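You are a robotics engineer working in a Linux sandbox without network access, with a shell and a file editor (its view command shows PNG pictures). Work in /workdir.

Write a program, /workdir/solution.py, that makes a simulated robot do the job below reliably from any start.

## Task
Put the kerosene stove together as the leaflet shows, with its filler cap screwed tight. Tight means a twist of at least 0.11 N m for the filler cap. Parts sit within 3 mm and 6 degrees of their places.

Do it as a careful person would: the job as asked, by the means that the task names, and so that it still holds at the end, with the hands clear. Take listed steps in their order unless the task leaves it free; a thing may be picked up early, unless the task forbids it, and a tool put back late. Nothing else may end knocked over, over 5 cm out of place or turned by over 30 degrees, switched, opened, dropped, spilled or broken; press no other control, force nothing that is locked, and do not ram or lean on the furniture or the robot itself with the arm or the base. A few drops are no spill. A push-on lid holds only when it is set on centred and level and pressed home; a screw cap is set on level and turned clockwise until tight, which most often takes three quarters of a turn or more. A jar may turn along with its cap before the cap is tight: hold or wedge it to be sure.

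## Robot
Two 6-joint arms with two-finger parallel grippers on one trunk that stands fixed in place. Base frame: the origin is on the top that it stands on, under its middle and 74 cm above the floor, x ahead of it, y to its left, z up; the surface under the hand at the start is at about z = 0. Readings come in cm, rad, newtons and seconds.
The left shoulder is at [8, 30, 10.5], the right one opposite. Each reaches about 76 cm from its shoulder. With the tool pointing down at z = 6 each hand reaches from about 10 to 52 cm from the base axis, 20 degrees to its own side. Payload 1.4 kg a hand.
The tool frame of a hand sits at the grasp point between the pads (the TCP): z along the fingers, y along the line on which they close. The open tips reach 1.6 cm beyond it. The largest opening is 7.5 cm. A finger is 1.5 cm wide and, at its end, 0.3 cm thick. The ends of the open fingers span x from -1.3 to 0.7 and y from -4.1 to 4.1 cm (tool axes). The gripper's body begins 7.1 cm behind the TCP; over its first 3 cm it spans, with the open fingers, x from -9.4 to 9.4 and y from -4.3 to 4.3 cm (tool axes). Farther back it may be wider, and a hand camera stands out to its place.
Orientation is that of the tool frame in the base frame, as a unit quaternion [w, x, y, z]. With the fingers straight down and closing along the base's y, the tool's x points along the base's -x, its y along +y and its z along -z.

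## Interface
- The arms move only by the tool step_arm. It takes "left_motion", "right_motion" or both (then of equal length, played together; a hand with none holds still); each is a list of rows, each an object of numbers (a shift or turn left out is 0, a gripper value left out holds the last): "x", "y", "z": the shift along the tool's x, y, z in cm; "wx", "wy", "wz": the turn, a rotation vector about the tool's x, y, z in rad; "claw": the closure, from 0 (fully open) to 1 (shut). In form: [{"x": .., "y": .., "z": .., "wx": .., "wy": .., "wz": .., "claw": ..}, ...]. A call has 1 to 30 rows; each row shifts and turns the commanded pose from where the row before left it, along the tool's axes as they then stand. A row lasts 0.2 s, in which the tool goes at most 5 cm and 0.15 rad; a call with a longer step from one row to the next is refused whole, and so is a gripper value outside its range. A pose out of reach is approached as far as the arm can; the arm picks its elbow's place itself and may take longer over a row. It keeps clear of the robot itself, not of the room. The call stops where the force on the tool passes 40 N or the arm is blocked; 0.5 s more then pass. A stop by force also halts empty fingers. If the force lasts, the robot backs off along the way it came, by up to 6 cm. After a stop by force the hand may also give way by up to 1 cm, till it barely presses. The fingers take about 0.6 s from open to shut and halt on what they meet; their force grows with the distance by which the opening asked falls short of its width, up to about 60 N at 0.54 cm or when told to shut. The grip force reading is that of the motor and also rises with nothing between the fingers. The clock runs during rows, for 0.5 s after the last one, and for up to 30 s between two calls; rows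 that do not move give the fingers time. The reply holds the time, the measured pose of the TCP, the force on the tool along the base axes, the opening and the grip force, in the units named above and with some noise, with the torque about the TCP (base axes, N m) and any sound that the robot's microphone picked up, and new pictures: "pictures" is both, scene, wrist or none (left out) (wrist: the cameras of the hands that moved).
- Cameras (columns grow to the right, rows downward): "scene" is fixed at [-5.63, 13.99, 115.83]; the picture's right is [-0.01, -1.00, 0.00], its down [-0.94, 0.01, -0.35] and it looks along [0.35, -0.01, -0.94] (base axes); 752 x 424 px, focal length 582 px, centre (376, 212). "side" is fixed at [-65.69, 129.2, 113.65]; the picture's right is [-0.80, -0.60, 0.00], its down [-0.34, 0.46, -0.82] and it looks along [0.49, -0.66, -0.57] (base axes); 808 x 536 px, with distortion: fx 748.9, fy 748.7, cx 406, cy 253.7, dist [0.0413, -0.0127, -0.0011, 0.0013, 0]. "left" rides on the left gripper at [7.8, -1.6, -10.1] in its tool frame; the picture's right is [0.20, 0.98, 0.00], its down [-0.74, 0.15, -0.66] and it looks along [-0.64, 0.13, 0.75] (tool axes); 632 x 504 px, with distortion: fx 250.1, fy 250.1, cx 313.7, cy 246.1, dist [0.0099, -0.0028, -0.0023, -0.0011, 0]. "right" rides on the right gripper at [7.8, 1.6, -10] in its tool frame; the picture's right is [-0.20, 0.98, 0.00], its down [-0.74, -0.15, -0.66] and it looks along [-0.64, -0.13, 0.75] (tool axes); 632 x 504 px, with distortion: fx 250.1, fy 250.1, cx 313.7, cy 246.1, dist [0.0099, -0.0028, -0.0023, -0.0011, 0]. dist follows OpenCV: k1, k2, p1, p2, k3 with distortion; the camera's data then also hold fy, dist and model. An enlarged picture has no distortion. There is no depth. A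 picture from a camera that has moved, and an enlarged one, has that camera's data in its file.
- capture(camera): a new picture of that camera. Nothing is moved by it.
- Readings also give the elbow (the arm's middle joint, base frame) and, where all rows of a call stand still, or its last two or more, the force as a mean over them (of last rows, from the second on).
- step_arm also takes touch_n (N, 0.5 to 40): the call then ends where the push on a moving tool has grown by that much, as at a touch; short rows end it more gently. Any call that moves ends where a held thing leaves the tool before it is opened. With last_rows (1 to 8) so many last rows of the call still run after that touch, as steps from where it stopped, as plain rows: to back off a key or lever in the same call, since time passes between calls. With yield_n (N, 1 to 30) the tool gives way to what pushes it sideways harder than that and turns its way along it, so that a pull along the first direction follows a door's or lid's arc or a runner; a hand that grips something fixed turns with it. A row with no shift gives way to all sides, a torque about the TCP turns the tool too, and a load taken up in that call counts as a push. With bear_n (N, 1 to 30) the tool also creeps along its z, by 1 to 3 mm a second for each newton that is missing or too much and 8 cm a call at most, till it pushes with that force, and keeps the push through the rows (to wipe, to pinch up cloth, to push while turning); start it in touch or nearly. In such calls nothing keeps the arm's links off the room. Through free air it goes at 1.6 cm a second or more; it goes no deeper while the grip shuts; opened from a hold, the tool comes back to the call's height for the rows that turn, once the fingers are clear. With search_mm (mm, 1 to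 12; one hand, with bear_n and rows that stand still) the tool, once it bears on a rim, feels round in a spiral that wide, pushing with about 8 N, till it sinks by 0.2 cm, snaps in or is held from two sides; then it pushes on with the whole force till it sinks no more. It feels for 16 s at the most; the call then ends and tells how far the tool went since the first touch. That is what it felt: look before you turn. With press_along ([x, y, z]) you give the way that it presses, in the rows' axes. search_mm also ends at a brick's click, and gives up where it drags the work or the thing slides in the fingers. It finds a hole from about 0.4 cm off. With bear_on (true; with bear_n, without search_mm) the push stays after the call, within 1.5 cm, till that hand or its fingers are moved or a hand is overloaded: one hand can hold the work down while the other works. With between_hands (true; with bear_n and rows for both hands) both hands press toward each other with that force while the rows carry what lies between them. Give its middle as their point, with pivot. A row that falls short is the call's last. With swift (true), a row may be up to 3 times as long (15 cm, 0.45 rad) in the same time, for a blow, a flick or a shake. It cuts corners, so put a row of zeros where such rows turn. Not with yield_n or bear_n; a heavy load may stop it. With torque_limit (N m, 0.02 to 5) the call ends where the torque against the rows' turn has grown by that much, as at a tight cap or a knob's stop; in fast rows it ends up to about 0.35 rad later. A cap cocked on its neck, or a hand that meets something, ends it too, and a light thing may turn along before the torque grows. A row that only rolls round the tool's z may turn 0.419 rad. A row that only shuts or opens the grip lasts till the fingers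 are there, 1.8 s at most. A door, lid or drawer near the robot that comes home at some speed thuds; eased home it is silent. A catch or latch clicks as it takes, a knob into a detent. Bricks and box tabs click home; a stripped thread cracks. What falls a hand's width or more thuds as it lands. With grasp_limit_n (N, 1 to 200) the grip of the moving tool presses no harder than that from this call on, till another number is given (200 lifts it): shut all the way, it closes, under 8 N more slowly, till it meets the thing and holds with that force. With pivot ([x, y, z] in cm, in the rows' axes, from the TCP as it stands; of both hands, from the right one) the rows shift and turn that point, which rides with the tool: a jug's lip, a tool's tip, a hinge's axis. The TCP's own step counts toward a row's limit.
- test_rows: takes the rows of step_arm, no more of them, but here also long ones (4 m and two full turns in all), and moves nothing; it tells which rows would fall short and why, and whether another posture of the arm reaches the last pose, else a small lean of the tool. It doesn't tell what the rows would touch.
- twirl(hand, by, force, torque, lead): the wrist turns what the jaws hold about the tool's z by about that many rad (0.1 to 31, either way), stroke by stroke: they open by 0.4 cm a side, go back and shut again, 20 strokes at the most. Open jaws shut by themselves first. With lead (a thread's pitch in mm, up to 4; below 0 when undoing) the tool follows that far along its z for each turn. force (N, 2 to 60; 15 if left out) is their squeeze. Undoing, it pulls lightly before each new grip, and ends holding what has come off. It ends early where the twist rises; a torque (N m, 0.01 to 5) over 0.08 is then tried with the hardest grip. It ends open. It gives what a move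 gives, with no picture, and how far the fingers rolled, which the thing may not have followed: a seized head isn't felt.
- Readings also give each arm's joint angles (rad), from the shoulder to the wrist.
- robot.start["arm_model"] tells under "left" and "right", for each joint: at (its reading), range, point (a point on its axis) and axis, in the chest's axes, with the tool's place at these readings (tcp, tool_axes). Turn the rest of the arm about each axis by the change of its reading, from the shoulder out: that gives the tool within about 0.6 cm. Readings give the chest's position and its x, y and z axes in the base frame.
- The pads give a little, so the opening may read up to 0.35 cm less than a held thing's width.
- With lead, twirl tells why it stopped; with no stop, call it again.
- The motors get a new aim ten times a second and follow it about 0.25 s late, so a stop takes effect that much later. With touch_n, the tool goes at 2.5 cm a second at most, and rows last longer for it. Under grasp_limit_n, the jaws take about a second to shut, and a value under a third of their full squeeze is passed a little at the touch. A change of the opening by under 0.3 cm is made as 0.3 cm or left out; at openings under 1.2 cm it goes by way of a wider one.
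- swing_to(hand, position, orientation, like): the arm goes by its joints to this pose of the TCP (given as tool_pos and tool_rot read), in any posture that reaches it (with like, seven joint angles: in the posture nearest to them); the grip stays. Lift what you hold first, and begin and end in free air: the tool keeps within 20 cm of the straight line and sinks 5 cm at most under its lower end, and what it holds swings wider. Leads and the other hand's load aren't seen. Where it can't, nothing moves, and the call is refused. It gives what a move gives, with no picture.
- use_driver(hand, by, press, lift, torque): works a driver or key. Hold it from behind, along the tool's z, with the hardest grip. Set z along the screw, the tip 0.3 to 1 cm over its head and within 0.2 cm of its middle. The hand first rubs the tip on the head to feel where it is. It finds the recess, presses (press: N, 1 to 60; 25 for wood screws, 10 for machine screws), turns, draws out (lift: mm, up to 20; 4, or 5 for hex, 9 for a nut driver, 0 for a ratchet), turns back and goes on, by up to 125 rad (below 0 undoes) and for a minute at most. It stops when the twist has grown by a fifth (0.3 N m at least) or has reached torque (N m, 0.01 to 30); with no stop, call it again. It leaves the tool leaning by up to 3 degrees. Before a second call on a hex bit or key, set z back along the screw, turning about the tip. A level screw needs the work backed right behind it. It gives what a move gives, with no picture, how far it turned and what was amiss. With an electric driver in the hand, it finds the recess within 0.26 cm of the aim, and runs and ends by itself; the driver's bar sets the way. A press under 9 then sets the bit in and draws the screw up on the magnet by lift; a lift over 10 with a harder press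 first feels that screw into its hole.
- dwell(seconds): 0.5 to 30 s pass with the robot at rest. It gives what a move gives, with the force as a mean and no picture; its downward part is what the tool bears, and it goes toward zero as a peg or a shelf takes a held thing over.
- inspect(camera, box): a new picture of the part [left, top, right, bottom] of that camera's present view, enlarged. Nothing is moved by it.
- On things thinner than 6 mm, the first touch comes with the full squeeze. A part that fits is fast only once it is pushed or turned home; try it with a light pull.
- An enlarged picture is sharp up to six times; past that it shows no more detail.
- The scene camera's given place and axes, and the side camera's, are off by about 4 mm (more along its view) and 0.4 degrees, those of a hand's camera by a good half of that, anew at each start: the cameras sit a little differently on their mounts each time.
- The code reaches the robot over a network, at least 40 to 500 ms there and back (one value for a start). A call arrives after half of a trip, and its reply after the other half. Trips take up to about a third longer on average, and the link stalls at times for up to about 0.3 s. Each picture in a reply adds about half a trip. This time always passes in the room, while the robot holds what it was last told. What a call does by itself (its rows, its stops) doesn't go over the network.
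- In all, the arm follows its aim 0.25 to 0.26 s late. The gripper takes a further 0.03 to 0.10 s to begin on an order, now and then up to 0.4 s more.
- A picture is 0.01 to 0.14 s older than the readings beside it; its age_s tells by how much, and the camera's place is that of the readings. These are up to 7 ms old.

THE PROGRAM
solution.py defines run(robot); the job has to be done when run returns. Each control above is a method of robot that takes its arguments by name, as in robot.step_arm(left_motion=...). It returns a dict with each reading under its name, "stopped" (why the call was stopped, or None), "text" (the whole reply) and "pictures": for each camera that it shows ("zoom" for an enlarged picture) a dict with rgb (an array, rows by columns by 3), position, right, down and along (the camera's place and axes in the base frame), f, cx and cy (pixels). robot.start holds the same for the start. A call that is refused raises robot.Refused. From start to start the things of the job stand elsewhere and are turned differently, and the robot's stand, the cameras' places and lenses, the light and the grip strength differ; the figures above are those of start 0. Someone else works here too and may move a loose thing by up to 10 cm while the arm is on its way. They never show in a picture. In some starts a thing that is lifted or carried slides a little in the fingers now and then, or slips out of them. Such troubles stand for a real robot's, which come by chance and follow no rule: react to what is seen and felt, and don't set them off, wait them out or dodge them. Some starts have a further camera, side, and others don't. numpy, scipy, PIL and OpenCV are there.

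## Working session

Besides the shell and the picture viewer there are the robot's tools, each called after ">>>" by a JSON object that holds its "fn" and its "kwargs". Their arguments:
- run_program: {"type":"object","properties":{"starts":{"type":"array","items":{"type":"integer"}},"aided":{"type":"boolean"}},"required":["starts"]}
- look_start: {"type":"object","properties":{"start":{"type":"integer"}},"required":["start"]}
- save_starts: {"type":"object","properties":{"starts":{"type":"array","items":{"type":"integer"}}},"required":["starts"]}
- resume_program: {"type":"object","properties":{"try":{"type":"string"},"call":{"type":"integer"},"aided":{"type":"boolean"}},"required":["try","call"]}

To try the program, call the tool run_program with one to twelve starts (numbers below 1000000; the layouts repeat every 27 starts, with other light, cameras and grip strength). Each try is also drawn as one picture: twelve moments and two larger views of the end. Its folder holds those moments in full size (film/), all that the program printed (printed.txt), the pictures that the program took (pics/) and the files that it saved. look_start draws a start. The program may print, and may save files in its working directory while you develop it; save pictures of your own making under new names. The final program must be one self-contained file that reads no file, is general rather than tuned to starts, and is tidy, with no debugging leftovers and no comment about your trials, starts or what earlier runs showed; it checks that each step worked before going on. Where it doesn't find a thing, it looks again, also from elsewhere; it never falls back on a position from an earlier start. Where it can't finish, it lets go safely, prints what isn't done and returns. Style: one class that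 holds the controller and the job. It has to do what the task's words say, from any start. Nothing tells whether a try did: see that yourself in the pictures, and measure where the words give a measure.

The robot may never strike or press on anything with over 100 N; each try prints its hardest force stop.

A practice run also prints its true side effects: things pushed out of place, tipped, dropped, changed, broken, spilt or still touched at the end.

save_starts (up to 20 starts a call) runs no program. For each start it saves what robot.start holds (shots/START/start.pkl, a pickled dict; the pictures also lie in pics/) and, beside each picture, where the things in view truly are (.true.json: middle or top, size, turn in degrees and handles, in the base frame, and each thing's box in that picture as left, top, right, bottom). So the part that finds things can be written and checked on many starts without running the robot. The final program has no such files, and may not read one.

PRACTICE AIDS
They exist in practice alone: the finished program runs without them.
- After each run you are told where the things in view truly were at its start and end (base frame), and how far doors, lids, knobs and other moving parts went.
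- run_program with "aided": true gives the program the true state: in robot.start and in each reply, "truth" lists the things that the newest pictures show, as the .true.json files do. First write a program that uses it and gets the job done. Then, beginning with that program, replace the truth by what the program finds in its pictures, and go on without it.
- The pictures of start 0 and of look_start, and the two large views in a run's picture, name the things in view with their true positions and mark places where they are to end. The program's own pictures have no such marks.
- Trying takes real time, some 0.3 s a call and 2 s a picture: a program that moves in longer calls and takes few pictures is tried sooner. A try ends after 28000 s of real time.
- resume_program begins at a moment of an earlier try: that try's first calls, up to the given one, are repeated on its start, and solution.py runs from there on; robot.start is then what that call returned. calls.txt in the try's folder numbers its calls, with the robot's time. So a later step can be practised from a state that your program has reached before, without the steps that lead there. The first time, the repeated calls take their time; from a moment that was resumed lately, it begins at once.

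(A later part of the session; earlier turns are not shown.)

View /tmp/m.png

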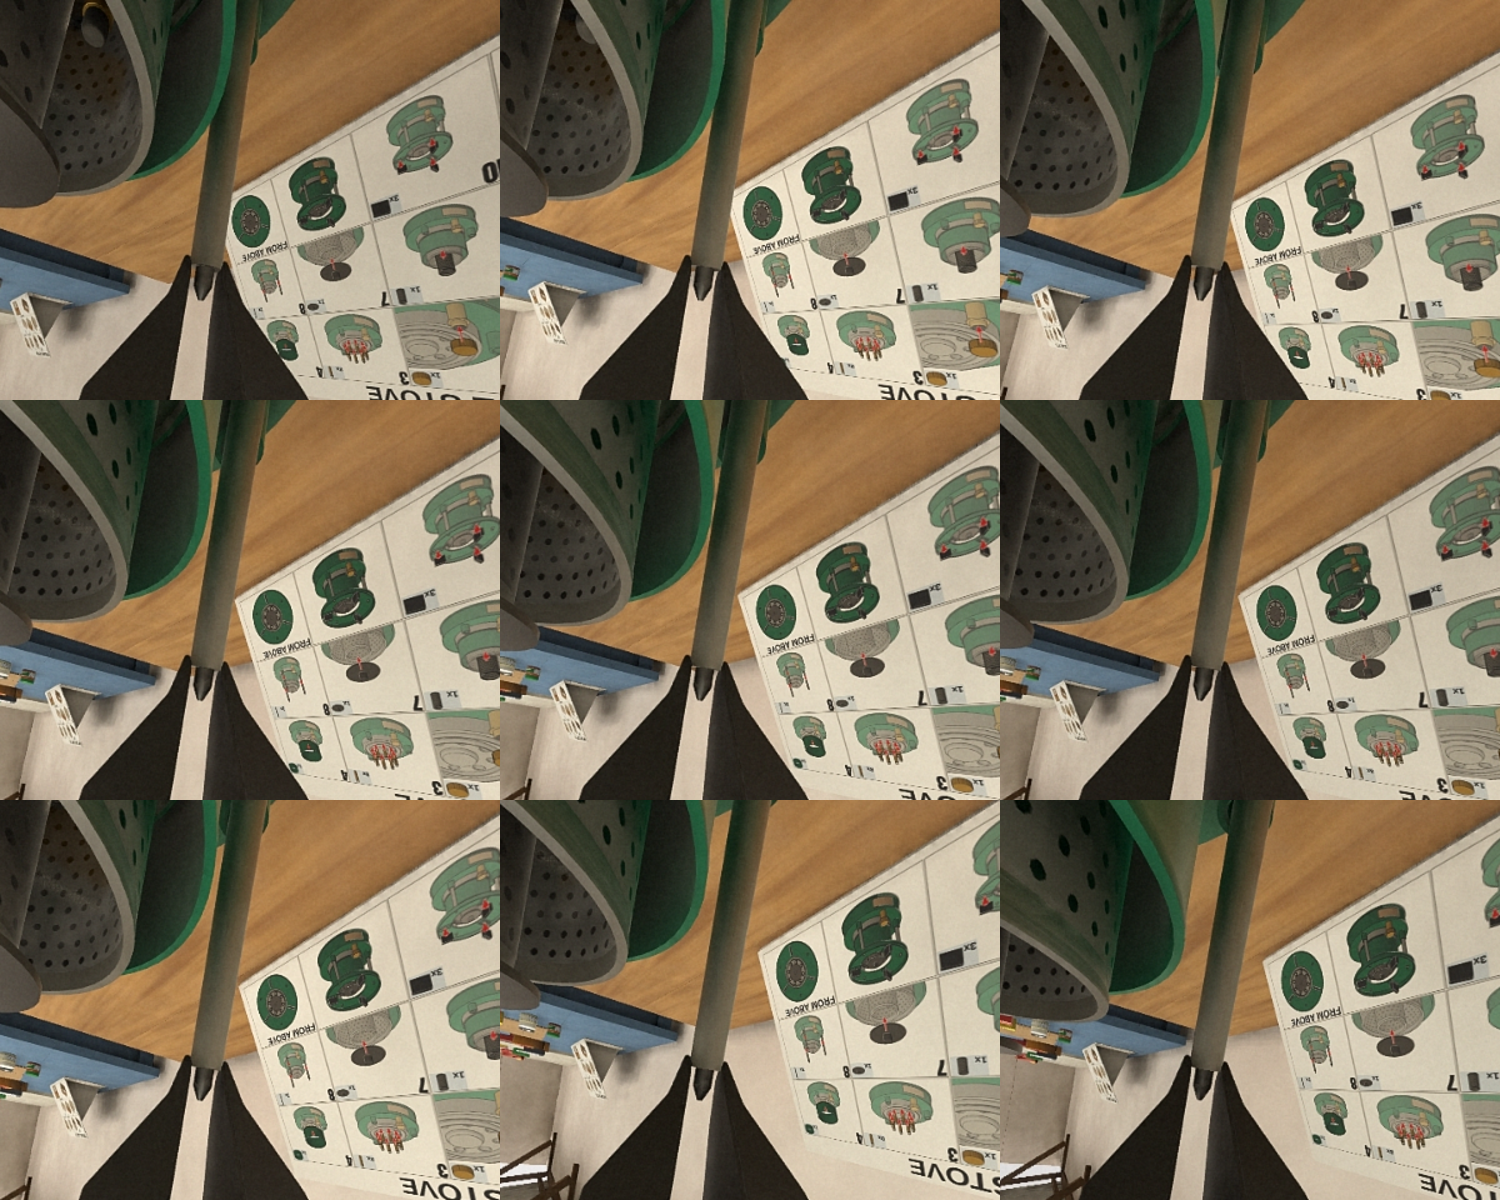

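```bash
cd /workdir; sed -n 420,680p w/src/b_est.py
```

```text
    def find_leaflet(self, view, paper):
        """The leaflet stands at the table's back; its foot is a straight border between paper and wood."""
        coarse = cv2.resize(paper, None, fx=0.5, fy=0.5, interpolation=cv2.INTER_AREA)
        found = []
        for yaw in np.radians(np.arange(-90, 90, 3)):
            kernel = np.zeros((113, 113), np.float32)
            for weight, x0, x1, y0, y1 in ((3, 0.3, 2.5, -20.7, 20.7), (-2, -2.5, -0.3, -20.7, 20.7),
                                           (-1, 0, 2, 21.5, 25), (-1, 0, 2, -25, -21.5)):
                corners = apply(turn(2, yaw), [(x0, y0, 0), (x1, y0, 0), (x1, y1, 0), (x0, y1, 0)])
                spots = corners[:, :2] / MAP_STEP / 2 + 56
                strip = cv2.fillConvexPoly(np.zeros_like(kernel), np.round(spots * 8).astype(np.int32), 1, shift=3)
                kernel += weight * strip / strip.sum()
            merit = cv2.filter2D(coarse, -1, kernel, borderType=cv2.BORDER_CONSTANT)
            merit -= (self.table_outline @ polar(1, yaw)).max() - MAP_PLACES[::2, ::2] @ polar(1, yaw) > 50
            row, column = np.unravel_index(merit.argmax(), merit.shape)
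            found.append((merit.max(), planar(MAP_X[2 * column], MAP_Y[2 * row], yaw)))
        poses = [pose for _, pose in sorted(found, key=lambda one: -one[0])[:8]]
        self.choose(view, self.leaflet, [(None, pose, (0, 0, 0.02, 0.5, 0.8, 0)) for pose in poses], 0)

    def free_room(self, ignored=()):
        """Map of the distance from each place well within the table to the nearest known thing."""
        free = np.ones_like(self.table)
        for other in self.solid_things():
            if other not in ignored and other.kind != "arm" and other.parent is None:
                for piece in other.shape.pieces:
                    paint(free, apply(self.pose(other), piece), 0)
        within = cv2.distanceTransform(self.table, cv2.DIST_L2, 3) * MAP_STEP > 4
        return cv2.distanceTransform(free, cv2.DIST_L2, 3) * MAP_STEP * within

    def inset(self, places):
        """How far places lie within the table, as far as it has been seen."""
        return np.array([cv2.pointPolygonTest(self.table_outline, place[:2].tolist(), True) for place in places])

    def family_edges(self, thing):
        """Edge points and their directions of a thing's family, in its axes, and the large parts' heights."""
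        self.put(thing, None, np.eye(4))
        members = [(member.shape, self.pose(member)) for member in self.family(thing)]
        thing.base = None
        return (np.vstack([apply(pose, shape.points) for shape, pose in members]),
                np.vstack([shape.tangents @ pose[:3, :3].T for shape, pose in members]),
                [pose[2, 3] + shape.height for shape, pose in members[1:] if shape.radius > 5])

    def standing(self, view, thing):
        """Likely poses of a thing that stands on the table."""
        levels, period, room = SOUGHT[thing.kind]
        points, tangents, tops = self.family_edges(thing)
        layers = []
        for level in [*levels, *tops]:
            chosen = np.flatnonzero((abs(points[:, 2] - level) < 0.06) & (abs(tangents[:, 2]) < 0.1))
            chosen = chosen[::len(chosen) // 80 + 1]
            if len(chosen):
                field, rgb = edge_map(view, self.pose(view.camera), level)
                layers.append((field, points[chosen], tangents[chosen]))
        merit, yaws = turning_merit(layers, np.arange(0, period or 0.001, 0.45 / thing.shape.radius))
        if thing.kind == "support":
            merit *= blots(rgb, thing.shape.height)
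        poses = peaks(merit * (self.free_room() > room), yaws, 12)
        if thing in (self.tank, self.plate):
            return [best_turn(view, self.pose(view.camera), pose, points, tangents) for pose in poses[:3]]
        return poses

    def lying(self, view, thing):
        """Likely poses of a thing that lies on the table."""
        rest = LYING[thing.kind]
        frame = make_shape(lines=frame_lines(*apply(rest, thing.shape.hull).max(0)[:2], 0), spacing=0.4)
        field, rgb = edge_map(view, self.pose(view.camera), rest[2, 3])
        merit, yaws = turning_merit([(field, frame.points, frame.tangents)], np.arange(0, np.pi, 0.45 / frame.radius))
        merit *= blots(rgb, thing.shape.height)
        poses = peaks(merit * (self.free_room() > 1), yaws, 8)
        return [pose @ turn(2, end) @ rest for pose in poses for end in (0, np.pi)]

    def metal_view(self, view):
        """A view to keep, which shows the edges and the hues of steel and brass, without the known grey things."""
        camera = self.pose(view.camera)
        greys = [apply(inverse(camera) @ self.pose(thing), piece) for thing in self.solid_things()
                 if thing not in (self.tank, self.plate, self.wick_rack, self.leg_rack) for piece in thing.shape.pieces]
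        kept = Record(**vars(view))
        kept.camera = Record(**{**vars(self.trunk), "base": camera})
        kept.blocked = view.blocked | silhouette(view, greys)
        bare = np.insert(MAP_PLACES[self.free_room() > 1][::41], 2, 0, 1)
        wood = project(view, apply(inverse(camera), bare[~self.hidden(view, bare)]))
        kept.rgb = np.dstack([metal_hues(view.rgb, np.vstack([view.centre, wood[in_picture(kept, wood)]])),
                              cv2.GaussianBlur(edge_field(*gradients(view.rgb), 0.02), (0, 0), 1)])
        return kept

    def rod_evidence(self, view, kind, middles, axes):
        """How strongly a metal view speaks for (up to 1) or against rods with these middles and axes.

        An upright leg mirrors the table, so it is known by its edges and not by its hue.
        """
        heights, radii, hues = RODS[kind].T
        camera = self.pose(view.camera)
        rays = unit(camera[:3, 3] - middles)
        across = np.cross(axes, rays)
        marks = middles[:, None] + (heights - SHAPES[kind].height / 2)[:, None] * axes[:, None]
        aside = np.c_[0 * radii, radii * 0.55, radii * -0.55, radii + 0.3, -radii - 0.3, radii, -radii]
        probes = marks[:, :, None] + aside[..., None] * unit(across)[:, None, None]
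        pixels = project(view, apply(inverse(camera), probes))
        found = pick_pixels(view.rgb, pixels.reshape(len(axes), -1, 2)).reshape(*pixels.shape[:-1], 4)
        hue = np.where(hues[:, None], found[..., 1], found[..., 0])
        scores = hue[..., :3].mean(-1) * (1.7 - hue[..., 3:5].max(-1)) - 0.7
        mirrors = (axes[:, 2] > 0.9) & (kind == "leg")
        normals = doubled(unit(pixels[mirrors, :, 5:6] - pixels[mirrors, :, 6:]))
        scores[mirrors] = 2 * np.maximum((found[mirrors, :, 5:, 2:] * normals).sum(-1).min(-1), 0) - 0.5
        shown = in_picture(view, pixels[:, :, 0])
        shown[shown] = ~self.hidden(view, (marks + 0.5 * rays[:, None])[shown])
        return (scores * shown).mean(1) * length(across)

    def ground(self, points):
        """The points of the table, or of the low things on it, that lie in plumb with these."""
        columns = points[:, None] * (1, 1, 0) + np.outer(np.arange(9, -0.05, -0.1), (0, 0, 1))
        gaps = self.clearance(np.insert(columns, 3, 0.05, -1)[:, :, None], [arm.body for arm in self.arms], 0.0)
        return columns[np.arange(len(points)), (gaps < 0).argmax(1)]

    def rod_unrest(self, kind, middles, axes):
        """How far the two halves of rods with these middles and axes are from resting on something."""
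        along = np.linspace(-0.48, 0.48, 20).reshape(2, 10, 1) * SHAPES[kind].height
        points = middles[:, None, None] + along * axes[:, None, None]
        gaps = self.clearance(np.insert(points, 3, SHAPES[kind].radius, -1), [arm.body for arm in self.arms], 0.0)
        return np.minimum(abs(gaps), 1.5).sum(1)

    def rod_guesses(self, view, kind):
        """Middles and axes of rods that would lie over the slim patches of their hue in a metal view."""
        camera, radius, count = self.pose(view.camera), SHAPES[kind].radius, 4000
        hues, seen = map(to_map, from_above(view, camera, radius))
        hue = hues[..., int(RODS[kind][0, 2])]
        slim = cv2.blur(cv2.morphologyEx(hue, cv2.MORPH_TOPHAT, np.ones((11, 11), np.uint8)), (3, 3))
        odds = (slim * seen * self.table).ravel().astype(float) ** 4 + 1e-9
        middles = np.insert(self.random.choice(MAP_PLACES.reshape(-1, 2), count, p=odds / odds.sum()), 2, radius, 1)
        rises = self.random.exponential(3.0, count) * (self.random.random(count) < 0.6)
        middles += (camera[:3, 3] - middles) * rises[:, None] / camera[2, 3]
        pitches = self.random.normal(0, 2 * rises / SHAPES[kind].height)
        return middles, np.c_[(*polar(np.cos(pitches), self.random.uniform(0, 2 * np.pi, count)), np.sin(pitches))]

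    def fit_rod(self, thing, middles, axes):
        """Improves guesses at a fallen rod by all its views; gives the best pose and each view's evidence for it."""
        half, radius, eye = thing.shape.height / 2, thing.shape.radius, self.pose(thing.views[0].camera)[:3, 3]
        for jitter in np.geomspace(0.8, 0.06, 10):
            evidence = np.array([self.rod_evidence(view, thing.kind, middles, axes) for view in thing.views])
            costs = 0.07 * self.rod_unrest(thing.kind, middles, axes) + 0.003 * length(middles - thing.last)
            best = np.repeat((costs - evidence.sum(0)).argsort()[:25], 30)
            ends = middles[best[0]] + np.outer((-half, half), axes[best[0]])
            steps = self.random.normal(0, jitter, (2, len(best), 4)) * (np.arange(len(best))[:, None] % 30) / 30
            steps = steps[..., :3] + 3 * steps[..., 3:] * unit(eye - middles[best])
            middles, axes = middles[best] + steps[0], unit(axes[best] + steps[1] / half)
            axes[2::3] *= -1
        ends[ends[:, 2] < radius + 0.45, 2] = radius
        return rod_pose(*ends), evidence[:, best[0]]

    def find_rod(self, view, thing):
        """Seeks a rod in this view and the earlier ones; it counts as found once views from several sides agree."""
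        seats, middle = self.free_seats(thing), (0, 0, thing.shape.height / 2)
        holes = {hole: self.pose(hole.parent) @ hole.pose for hole in seats + self.free_holes(thing)}
        around = self.ground(self.random.normal(thing.last, 4, (1500, 3)))
        feet = np.vstack([around] + [pose[:3, 3] for pose in holes.values()])
        thing.views = thing.views[-3:] + [self.metal_view(view)]
        guesses = [self.rod_guesses(one, thing.kind) for one in thing.views] + [(feet + middle, 0 * feet + (0, 0, 1))]
        pose, evidence = self.fit_rod(thing, *map(np.vstack, zip(*guesses)))
        thing.lead = apply(pose, middle) if evidence.sum() > 0.3 else None
        self.note("  rod", thing.kind, apply(pose, middle), pose[:3, 2], evidence)
        if len(evidence) < 3 or np.sum(evidence > 0.2) < 2 or evidence.sum() < 0.7:
            return False
        for hole, place in holes.items():
            if lean(pose) < 0.2 and length((apply(pose, middle) - apply(place, middle)) / (1, 1, 6)) < 0.9:
                self.put(thing, hole.parent, hole.pose, ASKEW[1] / 2)
                thing.seat = hole if hole in seats else None
                return True
        self.put(thing, None, shift(*self.ground(apply(pose, [middle]))[0]) if lean(pose) < 0.1 else pose, FALLEN)
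        return True

    def see_rod(self, view, thing):
        """Adds a view of a lying rod to the earlier ones; tells whether it bears them out."""
        before, thing.base = self.pose(thing), None
        thing.views = thing.views[-3:] + [self.metal_view(view)]
        pose, evidence = self.fit_rod(thing, apply(before, [(0, 0, thing.shape.height / 2)]), before[None, :3, 2])
        self.put(thing, None, pose, FALLEN)
        self.note("  see rod", self.miss(thing, before), evidence)
        return evidence[-1] > -0.15 and length(self.miss(thing, before) * (4, 4, 4, 1, 1, 1)) < 2

    def see_held(self, view, thing, play):
        """Fits a held part to a view; one that does not show where it was is sought lower down in the fingers."""
        base, down = thing.base, -self.pose(thing.parent)[2, :3] * play[3:]
        if self.see(view, thing, 0.3, extras=SLID * play):
            return
        for depth in (1.4, 0.7):
            thing.base = shift(*depth * down) @ base
            if self.see(view, thing, 0.55, shown=0.25, extras=1.5 * SLID[1:2] * play):
                return
        thing.base = base

    def see_reversed(self, view, leg):
        """Whether a view shows a held leg's peg where its foot should be; if so, the estimate is mended."""
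        is_reversed = self.match(view, Record(**{**vars(leg), "shape": PEG_BELOW})).share > 0.45
        if is_reversed:
            self.put(leg, leg.parent, self.pose(leg, leg.parent) @ shift(z=13.52) @ turn(0, np.pi), SLID[1] / 2)
        return is_reversed

    def choose(self, view, thing, places, least):
        """Takes the one of these places (parent, pose, doubts) at which a thing fits the view best, if well enough."""
        best = Record(merit=-1.0)
        for place in places:
            self.put(thing, *place)
            fit = self.match(view, thing, whole=True)
            fit.place, fit.merit = place, fit.share * min(1, fit.shown * (1.3 if place[2] is FALLEN else 2.5))
            if fit.merit and thing.kind == "support":
                core = np.array([(0, 0, thing.shape.height / 2, 0.3)])
                fit.merit *= self.clearance(moved_balls(self.pose(thing) @ to_pose(fit.step), core), [thing]) > 0
            if thing.last.any() and fit.merit > 0.45: self.note("   cand", (self.pose(thing) @ shift(z=thing.shape.height / 2))[:3, 3], self.pose(thing)[:3, 2], float(fit.merit))
            best = max(best, fit, key=lambda one: one.merit)
            if place[2] is ON_TABLE and (best.merit > 0.75 or (best.merit > 0.6 and best.merit > 2 * fit.merit)):
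                break
        self.note("  choose", thing.kind, best.merit)
        if best.merit <= least:
            thing.parent = thing.base = None
            return False
        self.put(thing, *best.place)
        self.accept(view, thing, best)
        return True

    def find(self, view, thing):
        """Seeks a thing in a view: in a seat that it was over, fallen over or standing on the table."""
        if thing.kind in RODS:
            return self.find_rod(view, thing)
        twins = [apply(self.pose(twin, view.camera), twin.shape.hull)
                 for twin in self.solid_things() if twin.kind == thing.kind]
        view = Record(**{**vars(view), "blocked": view.blocked | silhouette(view, twins)})
        seats = [seat for seat in self.free_seats(thing) if thing is not self.cap
                 and length((self.pose(seat.parent) @ seat.pose)[:2, 3] - thing.last[:2]) < 2]
        places = [(seat.parent, seat.pose, ASKEW[1]) for seat in seats
                  if view.camera is not self.scene or thing.shape.radius > 2.5]
        if thing.kind in LYING and thing.last.any():
            places += [(None, pose, FALLEN) for pose in self.lying(view, thing)]
        places += [(None, pose, ON_TABLE) for pose in self.standing(view, thing)]
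        found = self.choose(view, thing, places, 0.33 if thing.shape.radius > 5 else 0.5)
        thing.seat = next((seat for seat in seats if thing.base is seat.pose and self.sits(thing, seat.pose)), None)
        return found

    def is_lying(self, thing):
        return thing.kind in LYING and thing.parent is None and self.pose(thing)[2, 2] < 0.5

    def sits(self, thing, place, tolerance=1.0):
        """Whether a thing is upright and at a place given in its parent's axes."""
        astray = to_step(inverse(place) @ self.pose(thing, thing.parent))
        return length(astray[:2]) < 0.09 * tolerance and length(astray[3:]) < 0.4 * tolerance

    def free_seats(self, thing):
        """The empty seats of the leaflet's step that a thing belongs to."""
        return [seat for parts, seats in self.steps for seat in seats
                if thing in parts and self.known(seat.parent) and all(part.seat is not seat for part in parts)]

    def free_holes(self, thing):
        """The empty holes of the rack that a thing belongs in."""
        racks = (self.wicks, self.wick_rack, WICK_RACK_HOLES), (self.legs, self.leg_rack, LEG_RACK_HOLES)
        return [make_seat(rack, shift(*hole), rack.shape.height, RACK_FLOOR)
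                for parts, rack, holes in racks for hole in holes if thing in parts and self.known(rack)
                and all(length(self.pose(part, rack)[:2, 3] - hole) > 1 for part in self.family(rack)[1:])]
```

```bash
cd /workdir; for r in 033_start119 030_start116; do echo "## $r"; awk '/===== leg/{f=1} /===== plate/{f=0} f{print}' runs/$r/log.txt | grep -v "miss\|see [dwstnp]\|check\|see leg rack" | cut -c1-130 | head -75; done
```

```text
## 033_start119
[350] ===== leg left 2.95 tilt 0.65 w 1.4 t 643.7 
[352]   see leg True share 0.81 shown 0.60 sur 1 rank 0 [-0.   -0.02 -0.   -0.01  0.45 -0.11]
[354] width 1.3 60.0 astray [-0.01  0.    0.01 -0.3  -0.5   0.04]
[355] lifted 4.5 5.83 1.3
[357]   see leg True share 0.85 shown 0.54 sur 1 rank 0 [-0.01 -0.03  0.01  0.57 -0.15 -0.56]
[359]   see leg True share 0.81 shown 0.43 sur 1 rank 0 [ 0.01  0.03 -0.   -0.08  0.07 -0.17]
[361] dip [-0.15 -0.22  0.2  -0.24 -1.25  1.14] F [-2.2, 0.3, -1.6]
[362] down [-0.16 -0.04  0.46 -0.9  -1.14 -3.37] F [3.6, -1.3, 2.0]
[363] down [-0.2  -0.02  0.63 -0.68 -1.76 -2.54] F [3.7, 0.1, 1.7]
[364] down [-0.2   0.02  0.64 -0.82 -1.87 -3.27] F [3.6, -0.4, 4.8]
[367]   see leg True share 0.81 shown 0.77 sur 4 rank 0 [-0.01  0.14  0.01 -0.18  1.1  -0.3 ]
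[367]   see leg True share 0.83 shown 0.79 sur 1 rank 0 [ 0.01  0.04  0.    0.07  0.19 -0.42]
[367] seated [-0.01  0.17 -0.    0.07  0.81 -0.75] felt 3.27 True
[367] ===== leg left 2.82 tilt 0.5 w 1.4 t 675.8 
[369]   see leg True share 0.78 shown 0.81 sur 0 rank 0 [-0.02  0.02  0.   -0.04 -0.11 -0.06]
[372] width 1.29 60.5 astray [-0.08  0.09  0.03  0.34 -0.43 -0.34]
[373] lifted 4.5 5.84 1.27
[375]   see leg True share 0.83 shown 0.58 sur 1 rank 0 [-0.07 -0.04  0.    0.6  -1.16  0.02]
[377]   see leg True share 0.85 shown 0.52 sur 1 rank 0 [-0.04 -0.03 -0.    0.51 -0.73 -0.24]
[384] dip [-0.1  -0.17 -0.21 -0.24  0.95 -4.85] F [-2.1, 2.3, -0.1]
[385] WRIGGLE [-0.27 -0.3  -0.21  1.63 -3.78  0.84] F [4.3, -4.2, 2.9]
[386] dip [-0.28 -0.34 -0.33  1.61 -2.62  1.88] F [-1.9, 1.6, -0.9]
[387] down [-0.11 -0.09 -0.02  1.65 -3.15 -4.1 ] F [2.1, -1.2, 5.3]
[388] down [  0.02   0.06   0.19   1.01  -1.64 -12.26] F [1.5, -0.8, 8.4]
[389] WRIGGLE [  0.02   0.04   0.11   0.89  -2.3  -12.62] F [1.0, -2.4, 4.1]
[390] down [  0.17   0.11   0.21  -0.65   2.22 -12.09] F [1.1, 0.8, 9.2]
[392]   see leg True share 0.86 shown 0.49 sur 1 rank 0 [-0.02 -0.01  0.    0.26 -0.46 -0.04]
[399] dip [-0.1  -0.29 -0.33  0.33 -0.   -2.55] F [-0.9, 0.6, -1.2]
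[400] down [ 0.01 -0.1   0.09  0.23  0.24 -4.36] F [2.2, -1.9, 3.5]
[401] WRIGGLE [ 0.   -0.07  0.01 -0.31 -0.76 -4.08] F [-0.5, 0.0, 1.0]
[402] down [-0.01 -0.08  0.18  0.14 -0.46 -3.91] F [-3.0, 2.2, 0.8]
[403] down [  0.1    0.06   0.44  -1.04   1.62 -11.83] F [-0.8, -0.3, 8.9]
[404] WRIGGLE [  0.16   0.13   0.42  -0.62   0.52 -12.48] F [2.7, -2.1, 4.9]
[405] down [  0.13   0.06   0.41  -0.71   1.41 -12.56] F [-2.5, 1.7, 4.4]
[407]   see leg True share 0.87 shown 0.47 sur 0 rank 0 [-0.01 -0.01 -0.    0.25 -0.34 -0.04]
[410] WATCH [  0.9  -18.05  17.21]
[411]   see leg True share 0.70 shown 0.77 sur 5 rank 0 [ 0.02 -0.16  0.   -0.28 -0.04  0.96]
[411]   see leg True share 0.81 shown 0.58 sur 1 rank 0 [-0.02  0.02 -0.01 -0.12 -0.59 -0.12]
[412]   see leg True share 0.81 shown 0.50 sur 1 rank 0 [ 0.04  0.02  0.   -0.29  0.55 -0.35]
[418] dip [-0.18 -0.35  0.13  0.74 -0.13 -2.65] F [-2.2, 1.4, -1.4]
[419] down [-0.04 -0.17  0.52  0.92  0.07 -3.53] F [2.6, -1.3, 3.0]
[420] down [  0.15   0.06   0.58   0.4    0.23 -11.75] F [1.5, -1.1, 7.1]
[421] WRIGGLE [  0.15   0.07   0.54  -0.48  -0.12 -12.24] F [2.6, -1.5, 3.4]
[422] down [  0.15   0.05   0.73  -0.27   1.87 -12.06] F [-3.4, 2.6, 3.5]
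[424]   see leg True share 0.89 shown 0.46 sur 1 rank 0 [ 0.02  0.    0.    0.32 -0.13  0.08]
[429] dip [-0.14 -0.28  0.64  0.09  0.13 -0.56] F [-1.0, 1.1, -0.8]
[430] down [-0.04 -0.08  1.01 -0.53  0.41 -3.85] F [2.0, -2.3, 3.8]
[431] down [  0.09   0.11   1.21   0.04   0.53 -11.88] F [0.7, -2.0, 6.1]
[432] WRIGGLE [  0.11   0.11   1.15  -0.46  -0.53 -12.03] F [1.6, -0.9, 1.0]
[433] down [  0.12   0.08   1.31  -0.06   1.75 -12.  ] F [-2.6, 2.3, 4.6]
[435]   see leg True share 0.90 shown 0.42 sur 0 rank 0 [ 0.    0.    0.    0.11 -0.09 -0.04]
[436] WATCH [ -5.28 -19.73  16.49]
[437]   see leg True share 0.61 shown 0.54 sur 0 rank 0 [-0.    0.01  0.   -0.1  -0.01 -0.1 ]
[437]   see leg True share 0.83 shown 0.52 sur 5 rank 0 [-0.09 -0.01 -0.02  0.15 -1.89 -1.42]
[438]   see leg True share 0.77 shown 0.38 sur 1 rank 0 [ 0.03  0.01  0.   -0.16  0.64 -0.24]
[446] dip [-0.15 -0.37  0.88  1.35 -2.11 -0.5 ] F [-0.6, 0.6, 0.7]
[447] down [-0.02 -0.13  1.35  1.03 -1.87 -3.15] F [2.5, -2.7, 3.1]
[448] down [  0.14   0.09   1.57   0.42  -0.31 -10.18] F [2.4, -1.8, 4.7]
[449] WRIGGLE [  0.18   0.12   1.58  -0.91  -0.7  -10.56] F [3.1, -2.0, 4.0]
[450] down [  0.22   0.15   1.77  -0.13   0.98 -10.34] F [-0.8, 0.9, 5.9]
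[452]   see leg True share 0.93 shown 0.44 sur 1 rank 0 [-0.01  0.01  0.    0.19 -0.29  0.22]
[458] dip [-0.13 -0.29  2.15  0.47  1.36 -1.17] F [-1.2, -1.1, 0.4]
[459] down [-0.07 -0.13  2.45  0.47  0.95 -2.86] F [1.1, -1.6, 2.0]
[460] down [  0.05   0.05   2.46   0.36   1.03 -11.18] F [0.6, -1.5, 7.1]
[461] WRIGGLE [  0.02   0.04   2.39  -0.13  -0.28 -11.36] F [2.8, -1.2, 3.9]
[462] down [  0.09   0.07   2.39   0.01   1.01 -11.06] F [0.6, -0.9, 9.4]
[464]   see leg True share 0.88 shown 0.40 sur 1 rank 0 [ 0.01  0.    0.    0.19  0.18 -0.11]
[471] dip [-0.22 -0.14  2.9  -1.08 -0.9  -1.2 ] F [-1.8, -0.2, 0.6]
[472] down [-0.18 -0.06  2.97 -0.7  -1.38 -1.92] F [1.3, -2.8, 1.8]
[473] down [ -0.05   0.14   2.96  -0.97  -0.88 -10.79] F [0.0, -0.2, 4.6]
[474] WRIGGLE [ -0.04   0.15   2.97  -0.46  -0.67 -10.52] F [2.2, -2.3, 4.4]
[475] down [ -0.01   0.15   2.77  -0.89  -0.35 -10.04] F [0.1, 0.1, 9.9]
[477]   see leg True share 0.87 shown 0.38 sur 0 rank 0 [-0.01  0.    0.    0.07 -0.1  -0.04]
[479] dip [-0.22 -0.26  2.91  1.54  0.11  0.6 ] F [-1.5, 0.8, -2.1]
[480] down [-0.14 -0.05  3.26  0.58  0.32 -2.24] F [2.5, -2.1, 2.4]
## 030_start116
[347] ===== leg left 4.11 tilt 0.58 w 1.4 t 561.7 
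[349]   see leg True share 0.74 shown 0.82 sur 0 rank 0 [-0.03  0.   -0.   -0.26 -0.16 -0.06]
[352] width 1.25 60.1 astray [-0.04  0.02  0.   -1.27  0.17 -0.28]
[353] lifted 4.5 5.78 1.25
[355]   see leg True share 0.72 shown 0.59 sur 3 rank 0 [-0.21 -0.04  0.01  0.93 -3.11  0.12]
[357]   see leg True share 0.83 shown 0.59 sur 8 rank 0 [ 0.25  0.07  0.   -0.75  3.15 -0.23]
[364] dip [-0.09 -0.41  0.02 -1.15 -0.67  1.86] F [-2.2, 0.4, -1.6]
[365] down [-0.08 -0.14  0.53 -0.9  -0.02 -0.69] F [4.7, 0.1, 1.0]
[366] down [-0.11 -0.07  0.81 -1.33 -0.2  -0.69] F [3.3, -0.9, 1.3]
[367] down [-0.13 -0.07  1.13 -0.63  0.06 -0.3 ] F [-2.1, 0.2, 4.0]
[370]   see leg True share 0.67 shown 0.80 sur 3 rank 0 [ 0.15  0.08  0.    0.94  0.24 -0.24]
[370]   see leg True share 0.72 shown 0.79 sur 1 rank 0 [ 0.04 -0.01 -0.    0.29 -0.06 -0.42]
[370] seated [ 0.18  0.09 -0.    0.86  0.03 -0.72] felt 0.3 True
[370] ===== leg left 2.66 tilt 0.5 w 1.4 t 594.3 
[372]   see leg True share 0.64 shown 0.82 sur 0 rank 0 [-0.03 -0.02 -0.    0.11  0.03 -0.03]
[374] width 1.25 60.2 astray [-0.05  0.06 -0.03 -0.39 -0.12  0.76]
[375] lifted 4.5 5.82 1.29
[377]   see leg False share 0.18 shown 0.41 sur 1 rank 0 [-0.08 -0.01  0.    0.02  0.14  0.61]
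[377]   see leg True share 0.79 shown 0.60 sur 0 rank 0 [ 0.04  0.01  0.01 -0.12  0.36  0.02]
[379]   see leg True share 0.83 shown 0.55 sur 0 rank 0 [ 0.02 -0.   -0.    0.09 -0.03 -0.1 ]
[386] dip [-0.31 -0.27 -0.35  0.02  0.3   0.26] F [0.4, 0.5, -0.1]
[387] down [-0.08 -0.07 -0.57 -0.43  0.5  -1.49] F [1.3, -1.3, 1.7]
[388] down [-0.05 -0.04 -0.61 -0.77  0.47 -1.1 ] F [1.9, -1.6, 1.0]
[389] down [-0.   -0.   -0.65 -0.15 -0.02 -0.6 ] F [1.5, -1.0, 3.3]
[392]   see leg True share 0.87 shown 0.80 sur 2 rank 0 [ 0.05  0.05  0.   -0.7  -0.18 -0.06]
[392]   see leg False share 0.30 shown 0.44 sur 2 rank 0 [-0.09 -0.01  0.    0.01  0.19  0.52]
[392]   see leg True share 0.88 shown 0.80 sur 0 rank 0 [ 0.01  0.01  0.   -0.15 -0.04 -0.14]
[392] seated [ 0.06  0.05  0.   -0.68 -0.17 -0.23] felt 0.6 True
[392] ===== leg left 2.65 tilt 0.5 w 1.4 t 627.2 
[394]   see leg True share 0.78 shown 0.81 sur 0 rank 0 [-0.    0.01 -0.    0.21  0.14 -0.09]
[398] width 1.29 60.3 astray [-0.05  0.03  0.06  0.27 -0.3  -0.76]
[399] lifted 4.5 5.79 1.25
[401]   see leg False share 0.32 shown 0.40 sur 1 rank 0 [-0.05 -0.    0.    0.04  0.07  0.41]
[401]   see leg True share 0.69 shown 0.59 sur 4 rank 0 [ 0.16 -0.1  -0.07  1.35  1.98 -0.03]
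[403]   see leg True share 0.77 shown 0.54 sur 1 rank 2 [  1.37   1.33   0.01 -13.27  13.84  -2.37]
[408] dip [-0.07 -0.14 -0.25 -2.07 -1.23 -0.9 ] F [0.2, -0.9, 1.1]
[409] down [-0.    0.21 -0.38 -7.01 -0.46 -7.5 ] F [0.9, 0.8, 2.5]
[410] WRIGGLE [ 0.02  0.3  -0.37 -2.53  0.67 -8.1 ] F [1.5, 1.2, 3.7]
[411] down [ 0.01  0.31 -0.38 -5.16  0.33 -7.53] F [-0.9, -0.2, 3.2]
[413]   see leg False share 0.34 shown 0.34 sur 3 rank 0 [-0.11 -0.01  0.01  0.1   0.19  0.72]
[413]   see leg True share 0.80 shown 0.58 sur 9 rank 1 [  1.08   1.23  -0.01 -15.7   13.46  -1.24]
[416] dip [ 0.04 -0.04 -0.39 -2.75  0.24 -1.6 ] F [-0.7, -0.5, -0.9]
[417] down [ 0.04  0.05 -0.4  -3.64  0.04 -4.54] F [0.8, 1.2, 2.0]
[418] WRIGGLE [ 0.05  0.09 -0.4  -2.25  0.44 -4.23] F [1.1, -1.0, 3.3]
[419] down [ 0.04  0.16 -0.41 -2.29  0.16 -4.54] F [1.4, 0.6, 2.5]
[421]   see leg False share 0.43 shown 0.32 sur 1 rank 0 [ 0.01  0.02  0.01  0.06  0.05 -0.58]
[421]   see leg True share 0.73 shown 0.57 sur 6 rank 1 [  0.98   1.09   0.   -12.71  11.32  -0.64]
[423] WATCH [-14.99 -29.31  12.14]
[424]   see leg True share 0.94 shown 0.52 sur 1 rank 0 [-0.01 -0.01 -0.   -0.01  0.47  0.13]
[424]   see leg True share 0.69 shown 0.68 sur 3 rank 0 [ 0.35  0.38  0.01 -3.36  3.18  0.12]
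[425]   see leg True share 0.63 shown 0.60 sur 3 rank 0 [-0.   -0.01  0.    0.42 -0.35  0.09]
[434] dip [-0.04 -0.13 -0.36 -2.13 -0.26 -0.46] F [-0.7, -1.1, -0.3]
[435] down [-0.02  0.02 -0.37 -2.95 -0.03 -4.05] F [-0.2, -0.9, 1.7]
[436] down [  0.01   0.4   -0.34 -10.19   1.15 -10.35] F [0.0, 0.1, 2.7]
[437] WRIGGLE [ -0.05   0.56  -0.27  -5.01   0.92 -11.07] F [0.5, 0.3, 2.7]
[438] down [ -0.01   0.45  -0.49  -8.36  -0.53 -10.51] F [-1.1, -1.0, 0.4]
[440]   see leg True share 0.56 shown 0.53 sur 3 rank 0 [ 0.03 -0.08 -0.01  0.76  0.39 -0.02]
[447] dip [-0.11 -0.04 -0.78 -3.34  2.44 -0.26] F [0.1, 0.7, 0.6]
[448] down [-0.06  0.11 -1.06 -4.42  0.98 -3.75] F [0.3, 1.8, 2.3]
[449] down [ -0.03   0.42  -1.19 -11.32   1.2  -10.78] F [0.8, 1.4, 4.0]
[450] WRIGGLE [ -0.04   0.55  -1.13  -3.95   2.7  -11.43] F [2.1, 1.9, 3.4]
[451] down [ -0.02   0.43  -1.27  -9.39   2.95 -10.98] F [-1.4, -0.3, 2.1]
[453]   see leg True share 0.73 shown 0.53 sur 2 rank 2 [  2.12   2.15   0.   -24.21  23.84  -0.83]
[455] WATCH [-10.66 -22.44  15.23]
[456]   see leg True share 0.91 shown 0.72 sur 1 rank 0 [-0.   -0.01 -0.01  0.07  0.3   0.26]
[456]   see leg True share 0.86 shown 0.42 sur 15 rank 1 [ -0.08   0.01   0.04   6.77  -7.78 -15.87]
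[457]   see leg True share 0.74 shown 0.50 sur 8 rank 1 [ 0.05 -0.08 -0.01 -0.45  2.33  6.53]
[466] dip [-0.03  0.1  -1.27 -1.34  5.28 -6.46] F [-0.5, 0.7, 2.0]
[467] WRIGGLE [-0.04  0.16 -1.06  1.37  5.78 -6.59] F [1.1, -0.7, 0.2]
[468] dip [-0.09  0.16 -1.21 -0.52  3.92 -6.49] F [-1.5, -0.6, 1.1]
[470]   see leg True share 0.86 shown 0.52 sur 1 rank 0 [ 0.01  0.01 -0.02 -0.33 -0.1   0.59]
[474] dip [-0.08 -0.11 -1.64 -4.29 -1.18 -3.38] F [-1.1, -0.6, 0.4]
[475] down [ 0.   -0.02 -1.64 -3.58 -0.77 -2.78] F [0.0, 0.7, -0.5]
[476] down [-0.01  0.01 -1.68 -3.45 -1.44 -2.31] F [0.0, 0.8, 1.7]
[477] down [-0.01  0.03 -1.68 -2.96 -1.58  0.16] F [-0.4, -1.2, 2.0]
```

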